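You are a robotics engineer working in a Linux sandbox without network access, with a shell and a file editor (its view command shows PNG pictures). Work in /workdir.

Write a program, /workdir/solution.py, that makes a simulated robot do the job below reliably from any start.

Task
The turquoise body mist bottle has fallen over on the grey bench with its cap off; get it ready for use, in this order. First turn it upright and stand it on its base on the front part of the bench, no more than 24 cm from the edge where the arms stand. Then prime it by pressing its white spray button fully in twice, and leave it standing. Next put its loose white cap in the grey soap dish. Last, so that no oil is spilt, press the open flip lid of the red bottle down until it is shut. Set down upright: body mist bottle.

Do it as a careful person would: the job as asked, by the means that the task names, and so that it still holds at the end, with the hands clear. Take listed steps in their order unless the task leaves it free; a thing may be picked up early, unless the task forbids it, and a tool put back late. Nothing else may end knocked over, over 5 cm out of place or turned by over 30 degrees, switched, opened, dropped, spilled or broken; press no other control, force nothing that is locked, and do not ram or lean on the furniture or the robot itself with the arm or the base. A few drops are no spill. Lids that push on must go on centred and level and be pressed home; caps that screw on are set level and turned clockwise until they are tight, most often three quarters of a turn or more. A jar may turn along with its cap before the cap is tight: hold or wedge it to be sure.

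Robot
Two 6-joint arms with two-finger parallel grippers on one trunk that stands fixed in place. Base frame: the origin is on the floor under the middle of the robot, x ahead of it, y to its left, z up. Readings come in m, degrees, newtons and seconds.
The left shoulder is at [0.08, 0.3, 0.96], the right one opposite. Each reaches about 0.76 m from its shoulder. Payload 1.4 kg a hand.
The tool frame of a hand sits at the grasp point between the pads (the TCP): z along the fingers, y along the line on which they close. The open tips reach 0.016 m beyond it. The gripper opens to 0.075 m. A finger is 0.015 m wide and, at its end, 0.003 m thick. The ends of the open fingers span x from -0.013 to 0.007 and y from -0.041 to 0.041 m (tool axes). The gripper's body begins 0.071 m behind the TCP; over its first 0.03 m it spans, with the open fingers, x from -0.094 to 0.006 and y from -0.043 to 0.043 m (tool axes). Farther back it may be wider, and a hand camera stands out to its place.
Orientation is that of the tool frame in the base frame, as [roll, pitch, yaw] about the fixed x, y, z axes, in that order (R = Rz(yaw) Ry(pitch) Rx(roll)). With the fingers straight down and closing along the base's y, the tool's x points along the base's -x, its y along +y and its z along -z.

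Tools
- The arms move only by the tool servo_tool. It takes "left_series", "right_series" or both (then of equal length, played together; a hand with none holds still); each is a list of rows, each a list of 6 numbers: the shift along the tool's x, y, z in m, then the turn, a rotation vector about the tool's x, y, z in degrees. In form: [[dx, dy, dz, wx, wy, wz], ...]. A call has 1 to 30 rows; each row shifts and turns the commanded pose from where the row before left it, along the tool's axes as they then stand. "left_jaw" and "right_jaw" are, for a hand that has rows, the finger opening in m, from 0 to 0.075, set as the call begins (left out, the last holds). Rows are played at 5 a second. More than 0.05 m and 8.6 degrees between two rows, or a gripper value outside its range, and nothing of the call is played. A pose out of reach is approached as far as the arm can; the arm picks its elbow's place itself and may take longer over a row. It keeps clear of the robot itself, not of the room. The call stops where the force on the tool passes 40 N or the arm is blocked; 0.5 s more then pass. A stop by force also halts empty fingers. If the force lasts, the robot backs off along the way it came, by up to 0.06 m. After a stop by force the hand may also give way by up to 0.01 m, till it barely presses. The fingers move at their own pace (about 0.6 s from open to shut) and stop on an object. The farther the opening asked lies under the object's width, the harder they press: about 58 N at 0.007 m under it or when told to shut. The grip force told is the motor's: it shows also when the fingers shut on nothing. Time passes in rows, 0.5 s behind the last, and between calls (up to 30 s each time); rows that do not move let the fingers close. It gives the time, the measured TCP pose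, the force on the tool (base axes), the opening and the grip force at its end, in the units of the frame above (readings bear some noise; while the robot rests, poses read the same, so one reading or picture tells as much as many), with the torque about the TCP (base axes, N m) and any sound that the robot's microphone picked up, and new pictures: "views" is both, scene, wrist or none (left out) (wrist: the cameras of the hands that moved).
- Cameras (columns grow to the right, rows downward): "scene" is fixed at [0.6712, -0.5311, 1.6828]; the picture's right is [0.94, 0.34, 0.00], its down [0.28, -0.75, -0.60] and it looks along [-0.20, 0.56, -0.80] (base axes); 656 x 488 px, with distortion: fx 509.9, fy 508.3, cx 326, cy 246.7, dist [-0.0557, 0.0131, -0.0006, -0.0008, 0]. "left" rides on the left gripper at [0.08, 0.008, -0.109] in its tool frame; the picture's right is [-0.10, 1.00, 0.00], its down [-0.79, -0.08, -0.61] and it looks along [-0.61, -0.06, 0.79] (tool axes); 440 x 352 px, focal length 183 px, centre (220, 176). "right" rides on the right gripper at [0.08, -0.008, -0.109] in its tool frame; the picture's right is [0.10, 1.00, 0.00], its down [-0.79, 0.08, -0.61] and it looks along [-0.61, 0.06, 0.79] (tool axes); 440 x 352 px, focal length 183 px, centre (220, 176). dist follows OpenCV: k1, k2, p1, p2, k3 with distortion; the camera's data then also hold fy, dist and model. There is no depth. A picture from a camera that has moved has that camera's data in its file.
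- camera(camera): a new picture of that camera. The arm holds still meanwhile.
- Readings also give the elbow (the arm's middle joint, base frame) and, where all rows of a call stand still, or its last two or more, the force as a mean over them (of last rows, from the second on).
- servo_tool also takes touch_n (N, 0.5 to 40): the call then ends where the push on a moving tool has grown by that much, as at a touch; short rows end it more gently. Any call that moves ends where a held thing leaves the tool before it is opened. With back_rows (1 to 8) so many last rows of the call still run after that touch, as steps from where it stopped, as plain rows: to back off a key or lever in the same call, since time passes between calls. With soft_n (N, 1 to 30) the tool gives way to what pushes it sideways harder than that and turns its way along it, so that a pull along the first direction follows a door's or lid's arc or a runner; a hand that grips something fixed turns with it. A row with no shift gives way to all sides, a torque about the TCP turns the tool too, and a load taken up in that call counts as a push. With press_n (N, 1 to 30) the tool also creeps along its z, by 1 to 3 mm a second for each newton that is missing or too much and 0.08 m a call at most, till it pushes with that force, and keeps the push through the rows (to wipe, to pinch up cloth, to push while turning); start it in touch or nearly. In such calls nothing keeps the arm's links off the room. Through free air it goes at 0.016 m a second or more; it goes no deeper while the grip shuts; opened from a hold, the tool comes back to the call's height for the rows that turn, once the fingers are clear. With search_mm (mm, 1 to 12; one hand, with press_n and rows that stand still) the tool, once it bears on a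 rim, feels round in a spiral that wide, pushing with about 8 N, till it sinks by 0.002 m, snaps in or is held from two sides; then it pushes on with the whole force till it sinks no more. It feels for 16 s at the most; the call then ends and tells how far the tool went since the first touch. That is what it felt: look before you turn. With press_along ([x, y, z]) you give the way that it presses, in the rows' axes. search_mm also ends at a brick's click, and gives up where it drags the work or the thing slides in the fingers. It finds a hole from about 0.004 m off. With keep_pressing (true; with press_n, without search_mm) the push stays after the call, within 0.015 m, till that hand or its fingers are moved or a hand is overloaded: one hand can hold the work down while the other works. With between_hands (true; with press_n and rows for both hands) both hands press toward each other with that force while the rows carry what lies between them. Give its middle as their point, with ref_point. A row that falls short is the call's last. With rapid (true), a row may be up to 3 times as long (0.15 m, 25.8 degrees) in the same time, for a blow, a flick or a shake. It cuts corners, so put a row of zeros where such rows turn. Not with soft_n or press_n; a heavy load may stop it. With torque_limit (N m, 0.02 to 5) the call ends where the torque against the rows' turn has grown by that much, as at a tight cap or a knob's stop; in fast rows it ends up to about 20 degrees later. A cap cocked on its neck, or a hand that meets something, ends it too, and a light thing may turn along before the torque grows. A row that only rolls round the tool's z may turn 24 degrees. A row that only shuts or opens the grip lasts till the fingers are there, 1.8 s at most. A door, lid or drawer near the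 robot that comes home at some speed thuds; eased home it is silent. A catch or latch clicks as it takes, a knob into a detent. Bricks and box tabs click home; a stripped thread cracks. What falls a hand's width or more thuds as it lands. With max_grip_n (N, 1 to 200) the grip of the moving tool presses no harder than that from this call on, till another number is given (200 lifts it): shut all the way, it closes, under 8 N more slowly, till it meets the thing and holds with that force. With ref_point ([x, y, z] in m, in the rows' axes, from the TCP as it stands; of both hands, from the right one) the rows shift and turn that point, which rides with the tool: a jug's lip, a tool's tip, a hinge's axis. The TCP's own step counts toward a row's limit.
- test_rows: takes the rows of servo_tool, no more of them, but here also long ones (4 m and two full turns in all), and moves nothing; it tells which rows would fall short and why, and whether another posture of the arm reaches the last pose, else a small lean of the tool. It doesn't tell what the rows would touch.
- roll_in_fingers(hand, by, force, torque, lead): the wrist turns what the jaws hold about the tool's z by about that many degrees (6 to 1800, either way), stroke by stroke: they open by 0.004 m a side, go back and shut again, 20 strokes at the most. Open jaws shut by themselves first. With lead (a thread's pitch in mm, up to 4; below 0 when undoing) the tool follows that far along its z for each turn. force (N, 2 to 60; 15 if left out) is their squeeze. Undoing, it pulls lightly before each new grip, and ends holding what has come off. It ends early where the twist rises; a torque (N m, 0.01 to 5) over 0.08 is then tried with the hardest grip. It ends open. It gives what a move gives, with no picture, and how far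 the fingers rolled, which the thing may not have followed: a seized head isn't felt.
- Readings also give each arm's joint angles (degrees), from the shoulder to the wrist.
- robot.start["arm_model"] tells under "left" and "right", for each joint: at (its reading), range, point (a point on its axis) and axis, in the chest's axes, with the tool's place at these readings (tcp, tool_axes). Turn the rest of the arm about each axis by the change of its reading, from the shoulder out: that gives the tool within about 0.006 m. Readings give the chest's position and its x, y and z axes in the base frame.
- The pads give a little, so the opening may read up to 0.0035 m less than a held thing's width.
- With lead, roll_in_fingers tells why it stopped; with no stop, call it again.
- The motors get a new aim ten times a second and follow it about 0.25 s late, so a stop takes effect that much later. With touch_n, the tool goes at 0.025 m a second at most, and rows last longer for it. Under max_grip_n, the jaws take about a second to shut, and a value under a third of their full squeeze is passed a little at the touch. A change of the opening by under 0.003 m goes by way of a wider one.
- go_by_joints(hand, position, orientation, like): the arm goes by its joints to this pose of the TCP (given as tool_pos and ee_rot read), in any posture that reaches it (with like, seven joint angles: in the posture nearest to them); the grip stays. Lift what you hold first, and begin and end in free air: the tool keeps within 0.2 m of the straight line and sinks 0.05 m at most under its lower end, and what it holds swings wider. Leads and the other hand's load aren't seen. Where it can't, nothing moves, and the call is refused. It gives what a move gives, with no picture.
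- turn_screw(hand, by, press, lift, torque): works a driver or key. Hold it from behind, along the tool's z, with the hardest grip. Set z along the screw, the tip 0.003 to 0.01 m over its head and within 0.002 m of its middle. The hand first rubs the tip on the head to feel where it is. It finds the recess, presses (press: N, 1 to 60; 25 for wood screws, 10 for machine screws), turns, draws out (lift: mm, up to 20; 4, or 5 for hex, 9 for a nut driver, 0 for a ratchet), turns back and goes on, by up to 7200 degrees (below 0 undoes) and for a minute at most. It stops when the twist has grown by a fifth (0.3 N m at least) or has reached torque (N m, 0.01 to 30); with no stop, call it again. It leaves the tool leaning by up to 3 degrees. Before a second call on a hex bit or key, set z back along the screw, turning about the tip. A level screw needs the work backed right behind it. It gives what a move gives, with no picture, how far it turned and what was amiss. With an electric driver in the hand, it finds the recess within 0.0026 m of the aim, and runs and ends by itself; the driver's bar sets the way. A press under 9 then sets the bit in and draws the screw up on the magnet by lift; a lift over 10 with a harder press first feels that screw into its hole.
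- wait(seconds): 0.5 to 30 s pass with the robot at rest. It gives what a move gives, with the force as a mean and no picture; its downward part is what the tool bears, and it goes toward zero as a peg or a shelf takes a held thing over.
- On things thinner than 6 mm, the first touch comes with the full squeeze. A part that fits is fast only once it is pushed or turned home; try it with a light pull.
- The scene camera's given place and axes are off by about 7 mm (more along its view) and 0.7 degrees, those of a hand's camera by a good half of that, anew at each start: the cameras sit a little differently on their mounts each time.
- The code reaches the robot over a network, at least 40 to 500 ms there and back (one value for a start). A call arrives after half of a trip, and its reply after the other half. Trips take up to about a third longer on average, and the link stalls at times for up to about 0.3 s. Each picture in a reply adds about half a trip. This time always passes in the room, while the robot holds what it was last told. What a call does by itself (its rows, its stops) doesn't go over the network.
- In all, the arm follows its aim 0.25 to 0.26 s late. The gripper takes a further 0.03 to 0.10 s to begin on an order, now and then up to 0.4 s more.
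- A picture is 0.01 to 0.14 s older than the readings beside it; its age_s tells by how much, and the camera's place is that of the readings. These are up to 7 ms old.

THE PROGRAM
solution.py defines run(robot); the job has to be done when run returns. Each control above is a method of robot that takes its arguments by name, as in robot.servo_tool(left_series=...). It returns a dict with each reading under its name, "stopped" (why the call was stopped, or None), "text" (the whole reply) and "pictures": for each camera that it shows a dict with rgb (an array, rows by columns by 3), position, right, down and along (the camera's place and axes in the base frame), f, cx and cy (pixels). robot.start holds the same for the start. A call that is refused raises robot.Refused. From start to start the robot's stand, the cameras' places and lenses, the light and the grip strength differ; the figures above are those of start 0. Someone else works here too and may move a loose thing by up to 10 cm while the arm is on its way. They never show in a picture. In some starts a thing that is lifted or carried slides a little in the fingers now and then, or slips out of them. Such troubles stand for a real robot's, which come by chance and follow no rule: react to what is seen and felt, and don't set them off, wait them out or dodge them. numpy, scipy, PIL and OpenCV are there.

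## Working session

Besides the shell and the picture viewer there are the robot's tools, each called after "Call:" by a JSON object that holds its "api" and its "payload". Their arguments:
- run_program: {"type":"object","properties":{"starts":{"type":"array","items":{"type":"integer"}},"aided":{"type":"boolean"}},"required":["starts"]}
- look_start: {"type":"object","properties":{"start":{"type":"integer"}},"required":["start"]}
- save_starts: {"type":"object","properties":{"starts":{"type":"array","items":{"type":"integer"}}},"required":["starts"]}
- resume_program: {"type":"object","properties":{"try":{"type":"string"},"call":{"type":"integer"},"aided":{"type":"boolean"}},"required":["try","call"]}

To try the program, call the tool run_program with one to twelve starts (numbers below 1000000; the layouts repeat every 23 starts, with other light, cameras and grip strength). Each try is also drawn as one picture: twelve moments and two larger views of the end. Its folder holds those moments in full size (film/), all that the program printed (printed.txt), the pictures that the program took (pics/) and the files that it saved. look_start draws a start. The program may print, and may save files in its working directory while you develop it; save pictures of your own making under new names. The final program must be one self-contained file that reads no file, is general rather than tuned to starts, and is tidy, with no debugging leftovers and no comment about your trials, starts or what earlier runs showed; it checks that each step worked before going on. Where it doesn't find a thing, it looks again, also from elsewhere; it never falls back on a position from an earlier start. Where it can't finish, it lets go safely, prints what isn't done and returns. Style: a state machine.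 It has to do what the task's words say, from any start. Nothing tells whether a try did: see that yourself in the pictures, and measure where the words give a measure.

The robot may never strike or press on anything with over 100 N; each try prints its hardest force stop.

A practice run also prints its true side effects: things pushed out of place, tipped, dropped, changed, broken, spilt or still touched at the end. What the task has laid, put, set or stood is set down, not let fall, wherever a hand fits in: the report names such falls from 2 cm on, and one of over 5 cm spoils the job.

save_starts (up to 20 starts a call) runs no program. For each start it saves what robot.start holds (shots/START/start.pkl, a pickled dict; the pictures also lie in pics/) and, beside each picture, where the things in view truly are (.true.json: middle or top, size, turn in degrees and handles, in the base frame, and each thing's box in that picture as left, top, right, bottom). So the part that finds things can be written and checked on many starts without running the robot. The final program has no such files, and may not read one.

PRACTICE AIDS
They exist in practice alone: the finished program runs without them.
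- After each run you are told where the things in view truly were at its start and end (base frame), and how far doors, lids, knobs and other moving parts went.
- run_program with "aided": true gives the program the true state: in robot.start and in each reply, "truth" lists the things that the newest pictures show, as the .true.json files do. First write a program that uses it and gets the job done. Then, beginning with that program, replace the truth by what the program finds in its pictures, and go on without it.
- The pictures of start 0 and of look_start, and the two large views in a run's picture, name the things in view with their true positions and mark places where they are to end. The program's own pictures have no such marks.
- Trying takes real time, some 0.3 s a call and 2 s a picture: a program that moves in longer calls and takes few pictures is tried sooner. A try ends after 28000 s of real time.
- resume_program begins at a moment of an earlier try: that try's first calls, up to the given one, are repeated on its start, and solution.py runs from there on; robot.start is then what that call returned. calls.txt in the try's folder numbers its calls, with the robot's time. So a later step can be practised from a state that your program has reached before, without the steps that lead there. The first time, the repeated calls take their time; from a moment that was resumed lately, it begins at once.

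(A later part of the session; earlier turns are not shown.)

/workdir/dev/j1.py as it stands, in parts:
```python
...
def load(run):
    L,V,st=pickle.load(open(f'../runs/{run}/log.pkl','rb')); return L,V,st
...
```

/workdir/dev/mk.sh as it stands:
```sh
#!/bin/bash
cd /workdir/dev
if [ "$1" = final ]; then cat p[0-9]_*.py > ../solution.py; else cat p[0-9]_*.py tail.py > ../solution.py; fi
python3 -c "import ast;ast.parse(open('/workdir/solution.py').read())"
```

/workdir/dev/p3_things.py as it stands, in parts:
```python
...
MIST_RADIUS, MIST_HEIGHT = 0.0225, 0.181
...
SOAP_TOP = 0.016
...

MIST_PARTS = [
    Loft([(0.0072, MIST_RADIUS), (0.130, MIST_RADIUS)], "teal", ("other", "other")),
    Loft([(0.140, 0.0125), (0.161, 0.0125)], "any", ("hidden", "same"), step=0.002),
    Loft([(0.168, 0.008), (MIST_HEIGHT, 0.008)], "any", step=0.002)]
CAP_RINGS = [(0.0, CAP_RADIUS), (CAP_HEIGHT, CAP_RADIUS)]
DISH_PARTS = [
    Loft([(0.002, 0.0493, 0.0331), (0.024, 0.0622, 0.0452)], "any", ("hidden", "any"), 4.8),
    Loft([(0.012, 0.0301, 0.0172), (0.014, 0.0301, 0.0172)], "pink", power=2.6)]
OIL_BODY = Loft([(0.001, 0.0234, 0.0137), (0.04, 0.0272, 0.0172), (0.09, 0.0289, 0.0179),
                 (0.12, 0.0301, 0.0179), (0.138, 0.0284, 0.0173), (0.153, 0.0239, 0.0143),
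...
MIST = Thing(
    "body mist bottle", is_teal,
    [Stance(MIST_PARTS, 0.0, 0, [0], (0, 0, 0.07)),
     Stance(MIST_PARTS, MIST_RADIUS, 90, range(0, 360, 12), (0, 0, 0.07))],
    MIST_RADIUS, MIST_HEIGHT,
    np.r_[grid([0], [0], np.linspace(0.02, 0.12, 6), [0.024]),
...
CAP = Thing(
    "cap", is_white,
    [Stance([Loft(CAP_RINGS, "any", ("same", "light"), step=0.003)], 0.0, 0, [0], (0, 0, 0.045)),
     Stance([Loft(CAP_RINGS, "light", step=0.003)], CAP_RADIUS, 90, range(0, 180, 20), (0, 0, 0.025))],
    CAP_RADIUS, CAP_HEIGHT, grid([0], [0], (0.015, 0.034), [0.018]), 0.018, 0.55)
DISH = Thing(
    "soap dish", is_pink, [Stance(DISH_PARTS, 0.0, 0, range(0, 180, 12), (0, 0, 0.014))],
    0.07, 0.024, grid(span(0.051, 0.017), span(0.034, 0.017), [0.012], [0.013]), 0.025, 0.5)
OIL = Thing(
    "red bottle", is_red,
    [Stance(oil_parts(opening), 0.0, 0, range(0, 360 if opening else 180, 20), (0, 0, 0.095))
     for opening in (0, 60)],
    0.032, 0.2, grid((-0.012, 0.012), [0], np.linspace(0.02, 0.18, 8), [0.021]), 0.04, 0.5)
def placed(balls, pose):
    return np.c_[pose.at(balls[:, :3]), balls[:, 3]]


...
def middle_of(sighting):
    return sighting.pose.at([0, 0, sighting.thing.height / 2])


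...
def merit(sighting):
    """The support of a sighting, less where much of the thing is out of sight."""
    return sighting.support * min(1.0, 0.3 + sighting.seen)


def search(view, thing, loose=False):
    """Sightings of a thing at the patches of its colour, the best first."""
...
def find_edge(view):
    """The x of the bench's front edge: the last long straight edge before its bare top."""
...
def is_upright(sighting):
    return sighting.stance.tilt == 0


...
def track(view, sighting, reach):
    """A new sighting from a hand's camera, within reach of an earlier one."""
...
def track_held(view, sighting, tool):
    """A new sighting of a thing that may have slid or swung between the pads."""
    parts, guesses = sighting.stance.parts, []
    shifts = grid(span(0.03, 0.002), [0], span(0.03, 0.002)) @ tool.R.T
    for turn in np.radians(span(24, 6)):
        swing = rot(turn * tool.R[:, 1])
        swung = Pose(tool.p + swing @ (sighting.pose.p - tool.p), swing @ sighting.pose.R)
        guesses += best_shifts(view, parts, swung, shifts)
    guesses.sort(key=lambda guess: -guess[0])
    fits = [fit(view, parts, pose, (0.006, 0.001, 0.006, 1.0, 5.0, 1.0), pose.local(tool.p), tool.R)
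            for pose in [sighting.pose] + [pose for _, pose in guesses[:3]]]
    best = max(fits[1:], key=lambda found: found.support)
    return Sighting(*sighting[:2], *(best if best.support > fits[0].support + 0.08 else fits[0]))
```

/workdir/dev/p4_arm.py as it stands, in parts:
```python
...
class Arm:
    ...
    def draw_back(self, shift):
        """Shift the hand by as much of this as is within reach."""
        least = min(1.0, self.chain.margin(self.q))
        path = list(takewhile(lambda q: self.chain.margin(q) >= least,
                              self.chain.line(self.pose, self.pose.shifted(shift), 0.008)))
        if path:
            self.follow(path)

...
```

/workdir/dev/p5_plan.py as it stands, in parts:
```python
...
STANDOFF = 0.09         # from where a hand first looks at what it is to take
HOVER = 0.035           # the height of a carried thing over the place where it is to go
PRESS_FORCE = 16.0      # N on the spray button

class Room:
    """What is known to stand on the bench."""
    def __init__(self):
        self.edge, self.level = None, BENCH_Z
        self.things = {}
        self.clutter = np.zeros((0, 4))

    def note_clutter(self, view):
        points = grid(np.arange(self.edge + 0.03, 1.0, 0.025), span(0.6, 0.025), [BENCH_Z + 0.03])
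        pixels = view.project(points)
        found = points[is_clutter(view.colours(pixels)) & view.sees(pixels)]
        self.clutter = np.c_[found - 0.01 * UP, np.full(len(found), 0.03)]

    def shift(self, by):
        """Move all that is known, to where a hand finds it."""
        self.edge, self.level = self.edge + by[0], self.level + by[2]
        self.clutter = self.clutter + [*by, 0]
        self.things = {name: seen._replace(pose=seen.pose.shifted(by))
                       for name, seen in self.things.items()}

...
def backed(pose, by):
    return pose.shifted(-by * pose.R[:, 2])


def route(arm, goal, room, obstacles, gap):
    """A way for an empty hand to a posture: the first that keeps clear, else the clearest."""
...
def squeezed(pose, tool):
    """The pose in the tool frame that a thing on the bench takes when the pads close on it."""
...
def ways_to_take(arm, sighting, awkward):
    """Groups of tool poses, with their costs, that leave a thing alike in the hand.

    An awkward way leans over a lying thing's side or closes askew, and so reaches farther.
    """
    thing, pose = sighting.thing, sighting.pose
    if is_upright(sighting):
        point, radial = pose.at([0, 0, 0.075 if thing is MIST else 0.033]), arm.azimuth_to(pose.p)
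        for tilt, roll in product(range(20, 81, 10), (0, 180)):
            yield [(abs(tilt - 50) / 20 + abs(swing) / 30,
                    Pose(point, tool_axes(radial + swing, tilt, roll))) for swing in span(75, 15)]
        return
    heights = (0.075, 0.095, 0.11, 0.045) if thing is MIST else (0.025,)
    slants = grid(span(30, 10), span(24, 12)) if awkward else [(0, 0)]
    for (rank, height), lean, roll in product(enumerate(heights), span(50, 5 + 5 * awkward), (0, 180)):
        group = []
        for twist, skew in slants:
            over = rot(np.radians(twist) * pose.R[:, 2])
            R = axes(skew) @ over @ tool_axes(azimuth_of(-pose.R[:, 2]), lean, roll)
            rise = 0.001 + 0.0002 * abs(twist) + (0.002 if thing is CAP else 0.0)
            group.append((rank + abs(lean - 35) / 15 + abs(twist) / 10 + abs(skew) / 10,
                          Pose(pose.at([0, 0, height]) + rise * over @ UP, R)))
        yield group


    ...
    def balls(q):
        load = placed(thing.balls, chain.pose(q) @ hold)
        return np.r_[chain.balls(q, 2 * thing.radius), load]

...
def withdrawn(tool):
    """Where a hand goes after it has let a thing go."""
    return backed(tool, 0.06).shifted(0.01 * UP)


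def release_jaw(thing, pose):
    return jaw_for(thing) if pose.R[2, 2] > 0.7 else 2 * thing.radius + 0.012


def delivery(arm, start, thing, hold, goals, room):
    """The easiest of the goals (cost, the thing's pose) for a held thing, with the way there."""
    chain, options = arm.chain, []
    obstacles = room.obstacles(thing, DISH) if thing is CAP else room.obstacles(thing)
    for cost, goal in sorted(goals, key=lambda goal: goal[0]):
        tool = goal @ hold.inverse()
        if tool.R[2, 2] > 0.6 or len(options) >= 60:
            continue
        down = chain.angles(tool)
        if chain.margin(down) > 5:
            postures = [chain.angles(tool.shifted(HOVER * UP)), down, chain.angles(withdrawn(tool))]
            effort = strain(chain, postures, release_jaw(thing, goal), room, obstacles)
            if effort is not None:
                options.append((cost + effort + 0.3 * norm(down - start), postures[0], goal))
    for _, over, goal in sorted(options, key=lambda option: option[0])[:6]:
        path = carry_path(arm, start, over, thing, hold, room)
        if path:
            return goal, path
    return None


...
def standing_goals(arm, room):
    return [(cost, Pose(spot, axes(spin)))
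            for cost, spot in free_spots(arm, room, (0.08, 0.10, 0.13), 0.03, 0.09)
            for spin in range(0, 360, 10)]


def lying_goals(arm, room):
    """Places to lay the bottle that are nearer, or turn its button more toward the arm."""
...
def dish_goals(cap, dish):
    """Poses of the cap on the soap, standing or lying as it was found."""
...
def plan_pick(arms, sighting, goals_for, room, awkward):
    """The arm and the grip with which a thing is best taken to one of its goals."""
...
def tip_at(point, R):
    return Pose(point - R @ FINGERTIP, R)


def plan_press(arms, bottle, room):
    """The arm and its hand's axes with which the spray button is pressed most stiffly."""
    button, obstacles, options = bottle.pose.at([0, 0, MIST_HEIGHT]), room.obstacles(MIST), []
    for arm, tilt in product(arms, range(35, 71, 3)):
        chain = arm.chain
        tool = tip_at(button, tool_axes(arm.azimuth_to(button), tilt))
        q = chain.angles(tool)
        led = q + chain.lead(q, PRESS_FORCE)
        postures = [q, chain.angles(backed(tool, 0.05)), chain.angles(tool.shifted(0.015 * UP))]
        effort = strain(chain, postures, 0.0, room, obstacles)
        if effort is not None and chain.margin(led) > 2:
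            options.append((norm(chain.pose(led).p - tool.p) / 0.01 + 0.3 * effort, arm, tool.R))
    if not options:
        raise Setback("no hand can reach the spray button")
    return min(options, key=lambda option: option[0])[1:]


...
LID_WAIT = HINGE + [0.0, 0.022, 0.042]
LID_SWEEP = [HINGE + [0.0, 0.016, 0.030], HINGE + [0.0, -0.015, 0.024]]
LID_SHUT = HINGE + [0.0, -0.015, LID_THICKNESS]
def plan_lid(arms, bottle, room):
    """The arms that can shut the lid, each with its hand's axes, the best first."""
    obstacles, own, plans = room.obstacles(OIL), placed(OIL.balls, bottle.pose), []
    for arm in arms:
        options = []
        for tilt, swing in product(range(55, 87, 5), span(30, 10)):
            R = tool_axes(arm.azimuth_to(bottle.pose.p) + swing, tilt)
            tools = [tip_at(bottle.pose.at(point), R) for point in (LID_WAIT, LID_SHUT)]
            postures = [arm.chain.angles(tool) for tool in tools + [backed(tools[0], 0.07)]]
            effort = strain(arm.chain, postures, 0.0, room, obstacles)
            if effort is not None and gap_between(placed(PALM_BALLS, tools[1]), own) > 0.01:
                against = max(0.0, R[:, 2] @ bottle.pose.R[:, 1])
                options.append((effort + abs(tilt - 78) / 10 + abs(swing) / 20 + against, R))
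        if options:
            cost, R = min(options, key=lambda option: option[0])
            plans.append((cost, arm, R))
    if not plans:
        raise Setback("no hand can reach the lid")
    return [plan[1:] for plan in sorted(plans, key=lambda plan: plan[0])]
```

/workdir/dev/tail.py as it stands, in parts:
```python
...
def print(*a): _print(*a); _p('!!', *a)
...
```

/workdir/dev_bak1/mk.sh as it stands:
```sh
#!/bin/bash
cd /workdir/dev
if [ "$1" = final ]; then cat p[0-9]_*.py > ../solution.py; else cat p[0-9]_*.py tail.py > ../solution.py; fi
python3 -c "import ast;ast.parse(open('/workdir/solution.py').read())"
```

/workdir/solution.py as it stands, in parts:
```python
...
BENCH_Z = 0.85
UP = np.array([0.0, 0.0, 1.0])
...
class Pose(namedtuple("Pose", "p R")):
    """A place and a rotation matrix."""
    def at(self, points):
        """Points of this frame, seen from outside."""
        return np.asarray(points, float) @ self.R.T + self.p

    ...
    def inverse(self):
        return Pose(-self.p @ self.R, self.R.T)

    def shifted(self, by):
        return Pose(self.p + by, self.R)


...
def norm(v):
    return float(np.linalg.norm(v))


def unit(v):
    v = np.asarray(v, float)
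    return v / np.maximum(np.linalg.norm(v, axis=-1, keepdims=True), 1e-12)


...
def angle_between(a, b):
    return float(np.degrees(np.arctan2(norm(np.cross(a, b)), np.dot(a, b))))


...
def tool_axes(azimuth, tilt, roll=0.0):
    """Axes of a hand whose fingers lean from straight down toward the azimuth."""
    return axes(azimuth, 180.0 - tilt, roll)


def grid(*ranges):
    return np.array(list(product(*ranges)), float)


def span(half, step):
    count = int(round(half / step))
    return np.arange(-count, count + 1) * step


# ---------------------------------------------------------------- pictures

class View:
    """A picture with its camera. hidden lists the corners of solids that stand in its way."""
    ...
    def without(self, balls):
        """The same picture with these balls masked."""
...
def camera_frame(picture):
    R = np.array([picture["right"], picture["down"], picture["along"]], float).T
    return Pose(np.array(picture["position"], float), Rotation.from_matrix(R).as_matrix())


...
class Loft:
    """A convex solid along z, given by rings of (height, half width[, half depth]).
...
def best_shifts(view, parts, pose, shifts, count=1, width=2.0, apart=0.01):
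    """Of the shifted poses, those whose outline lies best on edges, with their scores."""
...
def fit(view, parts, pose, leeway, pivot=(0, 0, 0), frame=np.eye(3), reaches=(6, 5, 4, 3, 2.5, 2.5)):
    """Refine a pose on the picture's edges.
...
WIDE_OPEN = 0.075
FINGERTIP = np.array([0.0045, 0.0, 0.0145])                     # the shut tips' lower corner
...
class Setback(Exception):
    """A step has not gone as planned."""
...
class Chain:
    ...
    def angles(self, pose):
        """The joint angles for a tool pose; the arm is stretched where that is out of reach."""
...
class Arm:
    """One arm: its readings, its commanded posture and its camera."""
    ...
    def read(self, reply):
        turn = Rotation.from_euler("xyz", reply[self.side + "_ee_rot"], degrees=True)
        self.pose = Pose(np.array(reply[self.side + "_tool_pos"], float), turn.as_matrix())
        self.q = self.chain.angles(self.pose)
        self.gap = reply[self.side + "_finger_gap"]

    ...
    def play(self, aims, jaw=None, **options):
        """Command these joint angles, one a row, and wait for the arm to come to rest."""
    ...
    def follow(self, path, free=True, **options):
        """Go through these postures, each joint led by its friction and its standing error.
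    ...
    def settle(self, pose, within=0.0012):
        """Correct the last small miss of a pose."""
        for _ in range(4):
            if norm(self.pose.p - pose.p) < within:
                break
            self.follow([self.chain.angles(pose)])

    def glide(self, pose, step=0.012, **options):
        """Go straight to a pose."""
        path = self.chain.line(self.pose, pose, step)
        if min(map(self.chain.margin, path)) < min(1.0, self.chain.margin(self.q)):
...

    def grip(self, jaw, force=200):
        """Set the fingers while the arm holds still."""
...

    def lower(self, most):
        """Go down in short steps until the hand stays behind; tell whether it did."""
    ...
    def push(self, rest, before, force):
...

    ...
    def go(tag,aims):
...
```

```bash
cd /workdir/dev && python3 - <<'E'
s=open('p3_things.py').read()
s=s.replace('''MIST_PARTS = [
    Loft([(0.0072, MIST_RADIUS), (0.130, MIST_RADIUS)], "teal", ("other", "other")),
    Loft([(0.140, 0.0125), (0.161, 0.0125)], "any", ("hidden", "same"), step=0.002),
    Loft([(0.168, 0.008), (MIST_HEIGHT, 0.008)], "any", step=0.002)]
''','''MIST_NECK = [Loft([(0.140, 0.0125), (0.1605, 0.0125)], "any", ("hidden", "same"), step=0.002),
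             Loft([(0.168, 0.008), (MIST_HEIGHT, 0.008)], "any", step=0.002)]
MIST_PARTS = [Loft([(0.0072, MIST_RADIUS), (0.130, MIST_RADIUS)], "teal", ("other", "other")),
              *MIST_NECK]
# Seen along its length, as it is in the hand, the label shows no colour.
MIST_HELD = [Loft([(0.001, MIST_RADIUS), (0.135, MIST_RADIUS)], "any", step=0.008), *MIST_NECK]
''')
s=s.replace('''DISH_PARTS = [
    Loft([(0.002, 0.0493, 0.0331), (0.024, 0.0622, 0.0452)], "any", ("hidden", "any"), 4.8),
    Loft([(0.012, 0.0301, 0.0172), (0.014, 0.0301, 0.0172)], "pink", power=2.6)]
''','''SOAP = Loft([(0.012, 0.0307, 0.0176), (0.014, 0.0307, 0.0176)], "pink", power=2.7)
DISH_PARTS = [Loft([(0.002, 0.0493, 0.0331), (0.024, 0.0622, 0.0452)], "any", ("hidden", "any"), 4.8),
              SOAP]
''')
s=s.replace('''    parts, guesses = sighting.stance.parts, []
''','''    parts, guesses = MIST_HELD if sighting.thing is MIST else sighting.stance.parts, []
''')
s+='''

def soap_top(view, dish):
    """The middle of the soap's top, which need not lie in the middle of the dish."""
    rough = best_shifts(view, [SOAP], dish.pose, grid(span(0.02, 0.002), span(0.02, 0.002), [0]))
    found = fit(view, [SOAP], rough[0][1] if rough else dish.pose, (0.004, 0.004, 0.0003, 0.1, 0.1, 10))
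    return (found.pose if found.support > 0.4 else dish.pose).at([0, 0, SOAP_TOP])
'''
open('p3_things.py','w').write(s)

s=open('p5_plan.py').read()
s=s.replace('''        self.edge, self.level = None, BENCH_Z
''','''        self.edge, self.level = None, BENCH_Z
        self.offset = np.zeros(3)
''')
s=s.replace('''        self.edge, self.level = self.edge + by[0], self.level + by[2]
''','''        self.edge, self.level, self.offset = self.edge + by[0], self.level + by[2], self.offset + by
''')
s=s.replace('''            yield [(abs(tilt - 50) / 20 + abs(swing) / 30,
''','''            yield [(abs(tilt - 50) / 20 + abs(swing) / 30 + roll / 120,
''')
s=s.replace("chain.angles(backed(tool, 0.05)), chain.angles(tool.shifted(0.015 * UP))]","chain.angles(backed(tool, PRESS_STANDOFF)),\n                    chain.angles(tool.shifted(0.015 * UP))]")
s=s.replace("PRESS_FORCE = 16.0 ","PRESS_STANDOFF = 0.07   # from where it first looks at what it is to press\nPRESS_FORCE = 16.0 ")
s=s.replace("[backed(tools[0], 0.07)]","[backed(tools[0], PRESS_STANDOFF)]")
open('p5_plan.py','w').write(s)
E
cat > p6_job.py <<'E'


# ---------------------------------------------------------------- the job

PARK = (0.34, 0.33, 0.93, 0, 5)         # x, y, z, azimuth and tilt of the left hand
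LOOKOUTS = [(0.40, 0.22, 1.06, -15, 10), (0.36, 0.05, 1.08, -15, 10), (0.36, 0.44, 1.08, 0, 15)]
FRONT_DEPTH = 0.24
MOST_TRIES = 7
MOST_SETBACKS = 14

# A thing in a hand: how it was seen before, its pose in the tool frame, and the state that
# brings it where it is to go.
Load = namedtuple("Load", "arm sighting hold state")


class Job:
    """The state machine. Each state is a method that returns the next state."""

    def __init__(self, robot):
        self.robot = robot
        self.arms = [Arm(robot, side) for side in ("left", "right")]
        self.room = Room()
        self.fresh = set()
        self.busy = []
        self.load = None
        self.tries = Counter()
        self.setbacks = 0
        self.standing = False
        self.presses = 0
        self.cap_in_dish = False
        self.lid_clicked = False
        self.lid_shut = False

    # ------------------------------------------------------------ looking

    def scene_view(self):
        """A new picture from the scene camera, shifted like all else that is known."""
        picture = self.robot.camera(camera="scene")["pictures"]["scene"]
        return View(picture, camera_frame(picture).shifted(self.room.offset * [1, 1, 0]))

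    def find(self, view, thing, loose):
        """Search a picture for a thing and note it if it is found."""
        if thing is CAP:
            white = [arm.chain.balls(arm.q, arm.gap)[-11:] for arm in self.arms]
            white += [placed(seen.thing.balls, seen.pose) + [0, 0, 0, 0.005 * (seen.thing is MIST)]
                      for seen in self.room.things.values() if seen.thing is MIST or seen.thing is OIL]
            view = view.without(np.concatenate(white))
        for sighting in search(view, thing, loose):
            if merit(sighting) >= thing.sure and middle_of(sighting)[0] > self.room.edge - 0.015:
                self.room.things[thing.name] = sighting
                self.fresh.add(thing.name)
                return sighting
        return None

    def survey(self):
        """Note all that the scene camera sees, and return its picture."""
        if self.room.edge is not None:
            self.room.shift(-self.room.offset)
        view = self.scene_view()
        self.fresh.clear()
        self.room.edge = self.room.edge or find_edge(view)
        for arm in self.arms:
            self.room.edge = self.room.edge or find_edge(arm.view())
        if self.room.edge is None:
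            raise Setback("the bench's edge is not seen")
        self.room.note_clutter(view)
        for thing in (MIST, OIL, DISH, CAP):
            self.find(view, thing, False)
        return view

    def need(self, thing):
        """A fresh sighting of a thing, from other places if the survey had none."""
        for station, arm in product(LOOKOUTS, self.arms):
            if thing.name in self.fresh:
                break
            self.travel(arm, self.station(arm, station))
            if not self.find(arm.view(), thing, True):
                self.find(self.scene_view(), thing, False)
            self.park(arm)
        if thing.name not in self.fresh:
            raise Setback(f"the {thing.name} is not seen")
        return self.room.things[thing.name]

    def look_closely(self, view, thing, reach):
        """Place a thing against the fingers of the hand whose picture this is."""
        before = self.room.things[thing.name]
        sighting = track(view, before, reach)
        if merit(sighting) < thing.sure + 0.05:
            sighting = max([sighting] + search(view, thing, True)[:1], key=merit)
        if merit(sighting) < thing.sure - 0.08:
            self.find(self.scene_view(), thing, False)
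            raise Setback(f"the {thing.name} is not where it was seen")
        shift = middle_of(sighting) - middle_of(before)
        turned = angle_between(sighting.pose.R[:, 2], before.pose.R[:, 2])
        if norm(shift) < 0.045 and turned < 12:
            self.room.shift(shift)
        self.room.things[thing.name] = sighting
        if norm(shift) > 0.06 or turned > 20:
            raise Setback(f"the {thing.name} has been moved")
        return sighting

    # ------------------------------------------------------------ moving

    @staticmethod
    def station(arm, place):
        x, y, z, azimuth, tilt = place
        side = 1 if arm.side == "left" else -1
        return Pose(np.array([x, side * y, z]), tool_axes(side * azimuth, tilt))

    def travel(self, arm, pose, jaw=None):
        """Take an empty hand to a pose by a clear way."""
        if arm not in self.busy:
            self.busy.append(arm)
        others = [other.chain.balls(other.q, other.gap) for other in self.arms if other is not arm]
        obstacles = np.concatenate([self.room.obstacles()] + others)
        path = route(arm, arm.chain.angles(pose), self.room, obstacles, max(arm.gap, jaw or 0.0))
        arm.follow(path, jaw=jaw, max_grip_n=200)

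    def park(self, arm):
        self.travel(arm, self.station(arm, PARK))
        self.busy.remove(arm)

    def take(self, arm, grip, thing, state):
        """Close in on a thing, looking on the way, and grip and lift it."""
        self.travel(arm, backed(self.room.things[thing.name].pose @ grip.tool, STANDOFF), grip.jaw)
        for reach, back in ((0.04, 0.04), (0.015, 0.0)):
            sighting = self.look_closely(arm.view(), thing, reach)
            tool = backed(sighting.pose @ grip.tool, back)
            way_in = backed(tool, (tool.p - arm.pose.p) @ tool.R[:, 2])
            if norm(way_in.p - arm.pose.p) > 0.004:
                arm.glide(way_in)
            arm.glide(tool, 0.008)
            arm.settle(tool, tool.R[:, 2], 0.003)
        self.load = Load(arm, sighting, squeezed(sighting.pose, arm.pose), state)
        arm.grip(0.0, 200 if thing is MIST else 15)
        self.check_grip()
        lifted = arm.pose.shifted(0.025 * UP)
        arm.glide(lifted, 0.008)
        arm.settle(lifted, UP, 0.012)
        self.check_grip()
        return state

    def holds(self):
        return self.load and abs(self.load.arm.gap + 0.001 - 2 * self.load.sighting.thing.radius) < 0.005

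    def check_grip(self):
        if not self.holds():
            raise Setback(f"the {self.load.sighting.thing.name} is not between the fingers")

    def check_hold(self, view):
        """See how the load now sits in the fingers."""
        arm, sighting, hold, _ = self.load
        seen = track_held(view, sighting._replace(pose=arm.pose @ hold), arm.pose)
        if seen.support > 0.42 and seen.seen > 0.25:
            self.load = self.load._replace(hold=arm.pose.inverse() @ seen.pose)

    def carry(self, goals):
        """Bring the load over the easiest of its goals, and return that goal."""
        arm, sighting, hold, _ = self.load
        plan = delivery(arm, arm.q, sighting.thing, hold, goals, self.room)
        if plan is None:
            raise Setback(f"there is no way to set the {sighting.thing.name} down as it is held")
        arm.follow(plan[1])
        self.check_grip()
        return plan[0]

    def lower_onto(self, goal, start, step):
        """Lower the load from this height over its goal until it bears on something."""
        arm, sighting, hold, _ = self.load
        over = (goal @ hold.inverse()).shifted(start * UP)
        arm.glide(over, 0.006)
        arm.settle(over, -UP, step / 2)
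        if not arm.lower(start + 0.04, step):
            raise Setback(f"the {sighting.thing.name} finds nothing to rest on")
        self.check_grip()

    def let_go(self):
        arm, sighting, hold, _ = self.load
        thing, pose = sighting.thing, arm.pose @ hold
        stance = thing.stances[0 if pose.R[2, 2] > 0.7 else 1]
        self.room.things[thing.name] = sighting._replace(pose=pose, stance=stance)
        arm.grip(max(release_jaw(thing, pose), min(WIDE_OPEN, arm.gap + 0.012)))
        self.load = None
        arm.draw_back(withdrawn(arm.pose).p - arm.pose.p)

    def set_mist_down(self, goals):
        """Set the bottle on one of the goals; it is let go only if it rests there truly."""
        arm = self.load.arm
        goal = self.carry(goals)
        self.check_hold(arm.view())
        self.lower_onto(goal, 0.022, 0.005)
        self.check_hold(arm.view())
        if angle_between((arm.pose @ self.load.hold).R[:, 2], goal.R[:, 2]) > 8:
            raise Setback("the body mist bottle has swung in the fingers")
        self.let_go()
        return self.review

    # ------------------------------------------------------------ states

    def begin(self):
        """Draw both hands back from the bench, out of the scene camera's way."""
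        for arm in self.arms:
            arm.glide(self.station(arm, PARK), 0.02)
        return self.review

    def review(self):
        """Look over the bench and choose the first step that is not done."""
        for arm in list(self.busy):
            self.park(arm)
        if self.setbacks > MOST_SETBACKS:
            return None
        view = self.survey()
        bottle = self.need(MIST)
        depth = bottle.pose.p[0] - self.room.edge
        self.standing = is_upright(bottle) and depth < FRONT_DEPTH - 2 * MIST_RADIUS
        if self.presses >= 2:
            self.cap_in_dish = self.tries["pick_cap"] > 0
        if self.lid_clicked:
            self.lid_shut = True
        steps = [step for step, done, _ in self.steps() if not done]
        if not steps:
            return None
        self.tries[steps[0].__name__] += 1
        return steps[0] if self.tries[steps[0].__name__] <= MOST_TRIES else None

    def pick_mist(self):
        bottle = self.need(MIST)
        ways = [(standing_goals, self.stand_mist), (lying_goals, self.turn_mist)]
        for (goals, state), awkward in product(ways, (False, True)):
            plan = plan_pick(self.arms, bottle, lambda arm: goals(arm, self.room), self.room, awkward)
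            if plan:
                return self.take(*plan, MIST, state)
        raise Setback("no hand can take the body mist bottle")

    def turn_mist(self):
        return self.set_mist_down(lying_goals(self.load.arm, self.room))

    def stand_mist(self):
        return self.set_mist_down(standing_goals(self.load.arm, self.room))

    def prime(self):
        bottle = self.need(MIST)
        arm, R = plan_press(self.arms, bottle, self.room)

        def over_button(height):
            return tip_at(bottle.pose.at([0, 0, MIST_HEIGHT + height]), R)

        self.travel(arm, backed(over_button(0.01), PRESS_STANDOFF), 0.0)
        bottle = self.look_closely(arm.view(), MIST, 0.04)
        arm.glide(over_button(0.018))
        while self.presses < 2:
            bottle = self.look_closely(arm.view(), MIST, 0.012)
            arm.glide(over_button(0.007), 0.004)
            arm.settle(over_button(0.007), -UP)
            arm.glide(over_button(0.0), 0.002, free=False)
            self.press_button(arm)
            self.presses += 1
            arm.draw_back(0.018 * UP)
        return self.review

    @staticmethod
    def press_button(arm):
        """Press the button under the fingertips until it has clicked and goes no deeper."""
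        rest, clicks, heights = arm.aim, arm.clicks, [arm.pose.at(FINGERTIP)[2]]
        forces = [0.0, 6.0, 11.0, 14.0, PRESS_FORCE, PRESS_FORCE + 2]
        try:
            for before, force in zip(forces, forces[1:]):
                arm.push(rest, np.linspace(before, force, 4)[1:])
                heights.append(arm.pose.at(FINGERTIP)[2])
                if heights[0] - heights[-1] > 0.022:
                    raise Setback("the fingers missed the spray button")
                if arm.clicks > clicks and force >= PRESS_FORCE and heights[-2] - heights[-1] < 0.0012:
                    break
        finally:
            arm.play([rest])
        if arm.clicks == clicks:
            raise Setback("the spray button did not click")

    def pick_cap(self):
        dish, cap = self.need(DISH), self.need(CAP)
        for awkward in (False, True):
            plan = plan_pick(self.arms, cap, lambda _: dish_goals(cap, dish), self.room, awkward)
            if plan:
                return self.take(*plan, CAP, self.place_cap)
        raise Setback("no hand can take the cap to the dish")

    def place_cap(self):
        arm, cap = self.load[:2]
        goal = self.carry(dish_goals(cap, self.room.things[DISH.name]))
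        aimed = self.room.things[DISH.name].pose.at([0, 0, SOAP_TOP])
        view = arm.view()
        dish = self.look_closely(view, DISH, 0.035)
        self.check_hold(view)
        self.lower_onto(goal.shifted(soap_top(view, dish) - aimed), 0.008, 0.0025)
        self.let_go()
        return self.review

    def shut_lid(self):
        bottle = self.need(OIL)
        plans = plan_lid(self.arms, bottle, self.room)
        arm, R = plans[(self.tries["shut_lid"] - 1) % len(plans)]

        def over_lid(point):
            return tip_at(bottle.pose.at(point), R)

        self.travel(arm, backed(over_lid(LID_WAIT), PRESS_STANDOFF), 0.0)
        for reach, back in ((0.04, 0.03), (0.015, 0.0)):
            bottle = self.look_closely(arm.view(), OIL, reach)
            arm.glide(backed(over_lid(LID_WAIT), back), 0.008)
        bottle = self.look_closely(arm.view(), OIL, 0.012)
        start, end, shut = (over_lid(point) for point in LID_SWEEP + [LID_SHUT])
        clicks = arm.clicks
        arm.glide(start, 0.004)
        arm.settle(start, unit(end.p - start.p), 0.002)
        arm.glide(end, 0.004)
        arm.glide(shut, 0.002, free=False)
        rest = arm.aim
        arm.push(rest, [1.0, 2.0, 3.0])
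        arm.play([rest])
        self.lid_clicked |= arm.clicks > clicks
        arm.draw_back(0.03 * UP)
        arm.draw_back(-0.05 * R[:, 2])
        arm.view()
        return self.review

    def recover(self):
        """Try again with a load that is still held, or put it back; else draw the hands back."""
        if self.load and self.load.arm.gap > 0.005:
            self.tries["delivery"] += 1
            if not self.holds() or self.tries["delivery"] % 3 == 0 or self.setbacks > MOST_SETBACKS:
                return self.put_back
            self.load.arm.draw_back(0.02 * UP)
            return self.load.state
        self.load = None
        for arm in self.busy:
            arm.draw_back(0.025 * UP - 0.04 * arm.pose.R[:, 2])
        return self.review

    def put_back(self):
        """Set the load down where it was taken, or else where it is."""
        arm, sighting, hold, _ = self.load
        plan = delivery(arm, arm.q, sighting.thing, hold, [(0.0, sighting.pose)], self.room)
        if plan and self.holds():
            arm.follow(plan[1])
        arm.lower(0.3, 0.005)
        self.let_go()
        return self.review

    def after_setback(self):
        self.setbacks += 1
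        return self.recover if self.setbacks <= MOST_SETBACKS + 4 else None

    def steps(self):
        """The job's steps in their order: the state that begins each, whether it is done, its name."""
        return [(self.pick_mist, self.standing, "standing the body mist bottle at the front"),
                (self.prime, self.presses >= 2, "priming it"),
                (self.pick_cap, self.cap_in_dish, "putting its cap in the soap dish"),
                (self.shut_lid, self.lid_shut, "shutting the red bottle's lid")]


def run(robot):
    job = Job(robot)
    state = job.begin
    while state:
        try:
            state = state()
        except (Setback, robot.Refused) as trouble:
            print(f"{state.__name__}: {trouble}")
            state = job.after_setback()
    undone = [name for _, done, name in job.steps() if not done]
    print("Not done: " + "; ".join(undone) + "." if undone else "The job is done.")
E
./mk.sh && python3 -m pyflakes ../solution.py 2>/dev/null | head
```

```text
(no output)
```

Call:
{"api": "run_program", "payload": {"starts": [0,1], "aided": true}}

```text
start 0: the program ran to its end; ended at 370 s after 158 calls; force stops 1, the hardest at 40 N; side effects: hair oil tipped; hair oil was pushed out of place; picture: runs/012_start0/film.png
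truly, at the start (base frame, m): body mist bottle middle [0.549, 0.18, 0.872], turned -90.0 degrees; bench front top [0.598, -0.05, 0.85], turned -180.0 degrees; body mist spray button middle [0.456, 0.18, 0.872], slid to -0.0 (shut 0.0, open 0.005); spray cap middle [0.57, -0.16, 0.874], turned -180.0 degrees; soap dish middle [0.67, -0.25, 0.862], turned -180.0 degrees; hair oil flip lid middle [0.67, -0.047, 1.031], turned to 60.0 degrees (shut 0.0, open 150.0); soap sliver middle [0.67, -0.25, 0.863], turned -174.0 degrees; hair oil bottle middle [0.67, -0.06, 0.932], turned 0.0 degrees; top bench drawer middle [0.727, 0.452, 0.729], slid to -0.0 (shut 0.0, open 0.475); rolled towel middle [0.619, -0.385, 0.513], turned -87.0 degrees
truly, at the end (base frame, m): body mist bottle middle [0.559, 0.273, 0.931], turned 11.0 degrees; bench front top [0.598, -0.05, 0.85], turned -180.0 degrees; body mist spray button middle [0.559, 0.273, 1.024], slid to -0.0 (shut 0.0, open 0.005); spray cap middle [0.704, -0.277, 0.885], turned 165.0 degrees; soap dish middle [0.67, -0.25, 0.862], turned 180.0 degrees; hair oil flip lid middle [0.713, -0.238, 0.932], turned to 148.5 degrees (shut 0.0, open 150.0); soap sliver middle [0.671, -0.25, 0.863], turned -175.0 degrees; hair oil bottle middle [0.689, -0.165, 0.883], turned 16.0 degrees
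truly, parts that move: body mist spray button slides from 0 (shut) to 5 (open) mm: -0 at the start, -0 to 5 on the way, -0 at the end; hair oil flip lid turns from 0 (shut) to 150 (open) degrees: 60 at the start, 48.4 to 148.5 on the way, 148.5 at the end; top bench drawer slides from 0 (shut) to 475 (open) mm: -0 at the start, -0 to -0 on the way, -0 at the end; second bench drawer slides from 0 (shut) to 475 (open) mm: 0 at the start, 0 to 0 on the way, 0 at the end; conditioner pump slides from 0 (shut) to 14 (open) mm: -0 at the start, -0 to -0 on the way, -0 at the end
shut_lid: the red bottle is not where it was seen
shut_lid: the left arm was held back
review: the left arm was held back
recover: the left arm was held back
recover: the left arm was held back
review: the left arm was held back
review: the left arm was held back
recover: the left arm was stopped: stopped in row 6 (left hand): the force on the tool passed its limit at 40 N (the readings are from after the stop); the commanded pose is now the measured one
shut_lid: the left arm was held back
review: the left arm was held back
recover: the left arm was held back
recover: the left arm was held back
review: the left arm was held back
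review: the left arm was held back
recover: the left arm was stopped: stopped in row 6 (left hand): the arm was blocked (forearm on something outside); the commanded pose is now the measured one
Not done: shutting the red bottle's lid.

start 1: the program ran to its end; ended at 156 s after 57 calls; force stops 0; side effects: none; picture: runs/012_start1/film.png
truly, at the start (base frame, m): body mist bottle middle [0.599, 0.23, 0.872], turned -90.0 degrees; bench front top [0.648, 0.0, 0.85], turned -180.0 degrees; body mist spray button middle [0.506, 0.23, 0.872], slid to -0.0 (shut 0.0, open 0.005); spray cap middle [0.62, -0.11, 0.874], turned -180.0 degrees; soap dish middle [0.72, -0.2, 0.862], turned -180.0 degrees; hair oil flip lid middle [0.72, 0.003, 1.031], turned to 60.0 degrees (shut 0.0, open 150.0); soap sliver middle [0.72, -0.2, 0.863], turned -174.0 degrees; hair oil bottle middle [0.72, -0.01, 0.932], turned 0.0 degrees
truly, at the end (base frame, m): body mist bottle middle [0.607, 0.362, 0.931], turned 152.0 degrees; bench front top [0.648, 0.0, 0.85], turned -180.0 degrees; body mist spray button middle [0.607, 0.362, 1.024], slid to -0.0 (shut 0.0, open 0.005); spray cap middle [0.62, -0.11, 0.874], turned -180.0 degrees; soap dish middle [0.72, -0.2, 0.862], turned -180.0 degrees; hair oil flip lid middle [0.72, 0.003, 1.031], turned to 60.0 degrees (shut 0.0, open 150.0); soap sliver middle [0.72, -0.2, 0.863], turned -174.0 degrees
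truly, parts that move: body mist spray button slides from 0 (shut) to 5 (open) mm: -0 at the start, -0 to -0 on the way, -0 at the end; hair oil flip lid turns from 0 (shut) to 150 (open) degrees: 60 at the start, 60 to 60 on the way, 60 at the end; top bench drawer slides from 0 (shut) to 475 (open) mm: -0 at the start, -0 to -0 on the way, -0 at the end; second bench drawer slides from 0 (shut) to 475 (open) mm: 0 at the start, 0 to 0 on the way, 0 at the end
prime: the left arm cannot reach that far
prime: the left arm cannot reach that far
prime: the left arm cannot reach that far
prime: the left arm cannot reach that far
prime: the left arm cannot reach that far
prime: the left arm cannot reach that far
prime: the left arm cannot reach that far
Not done: priming it; putting its cap in the soap dish; shutting the red bottle's lid.
```

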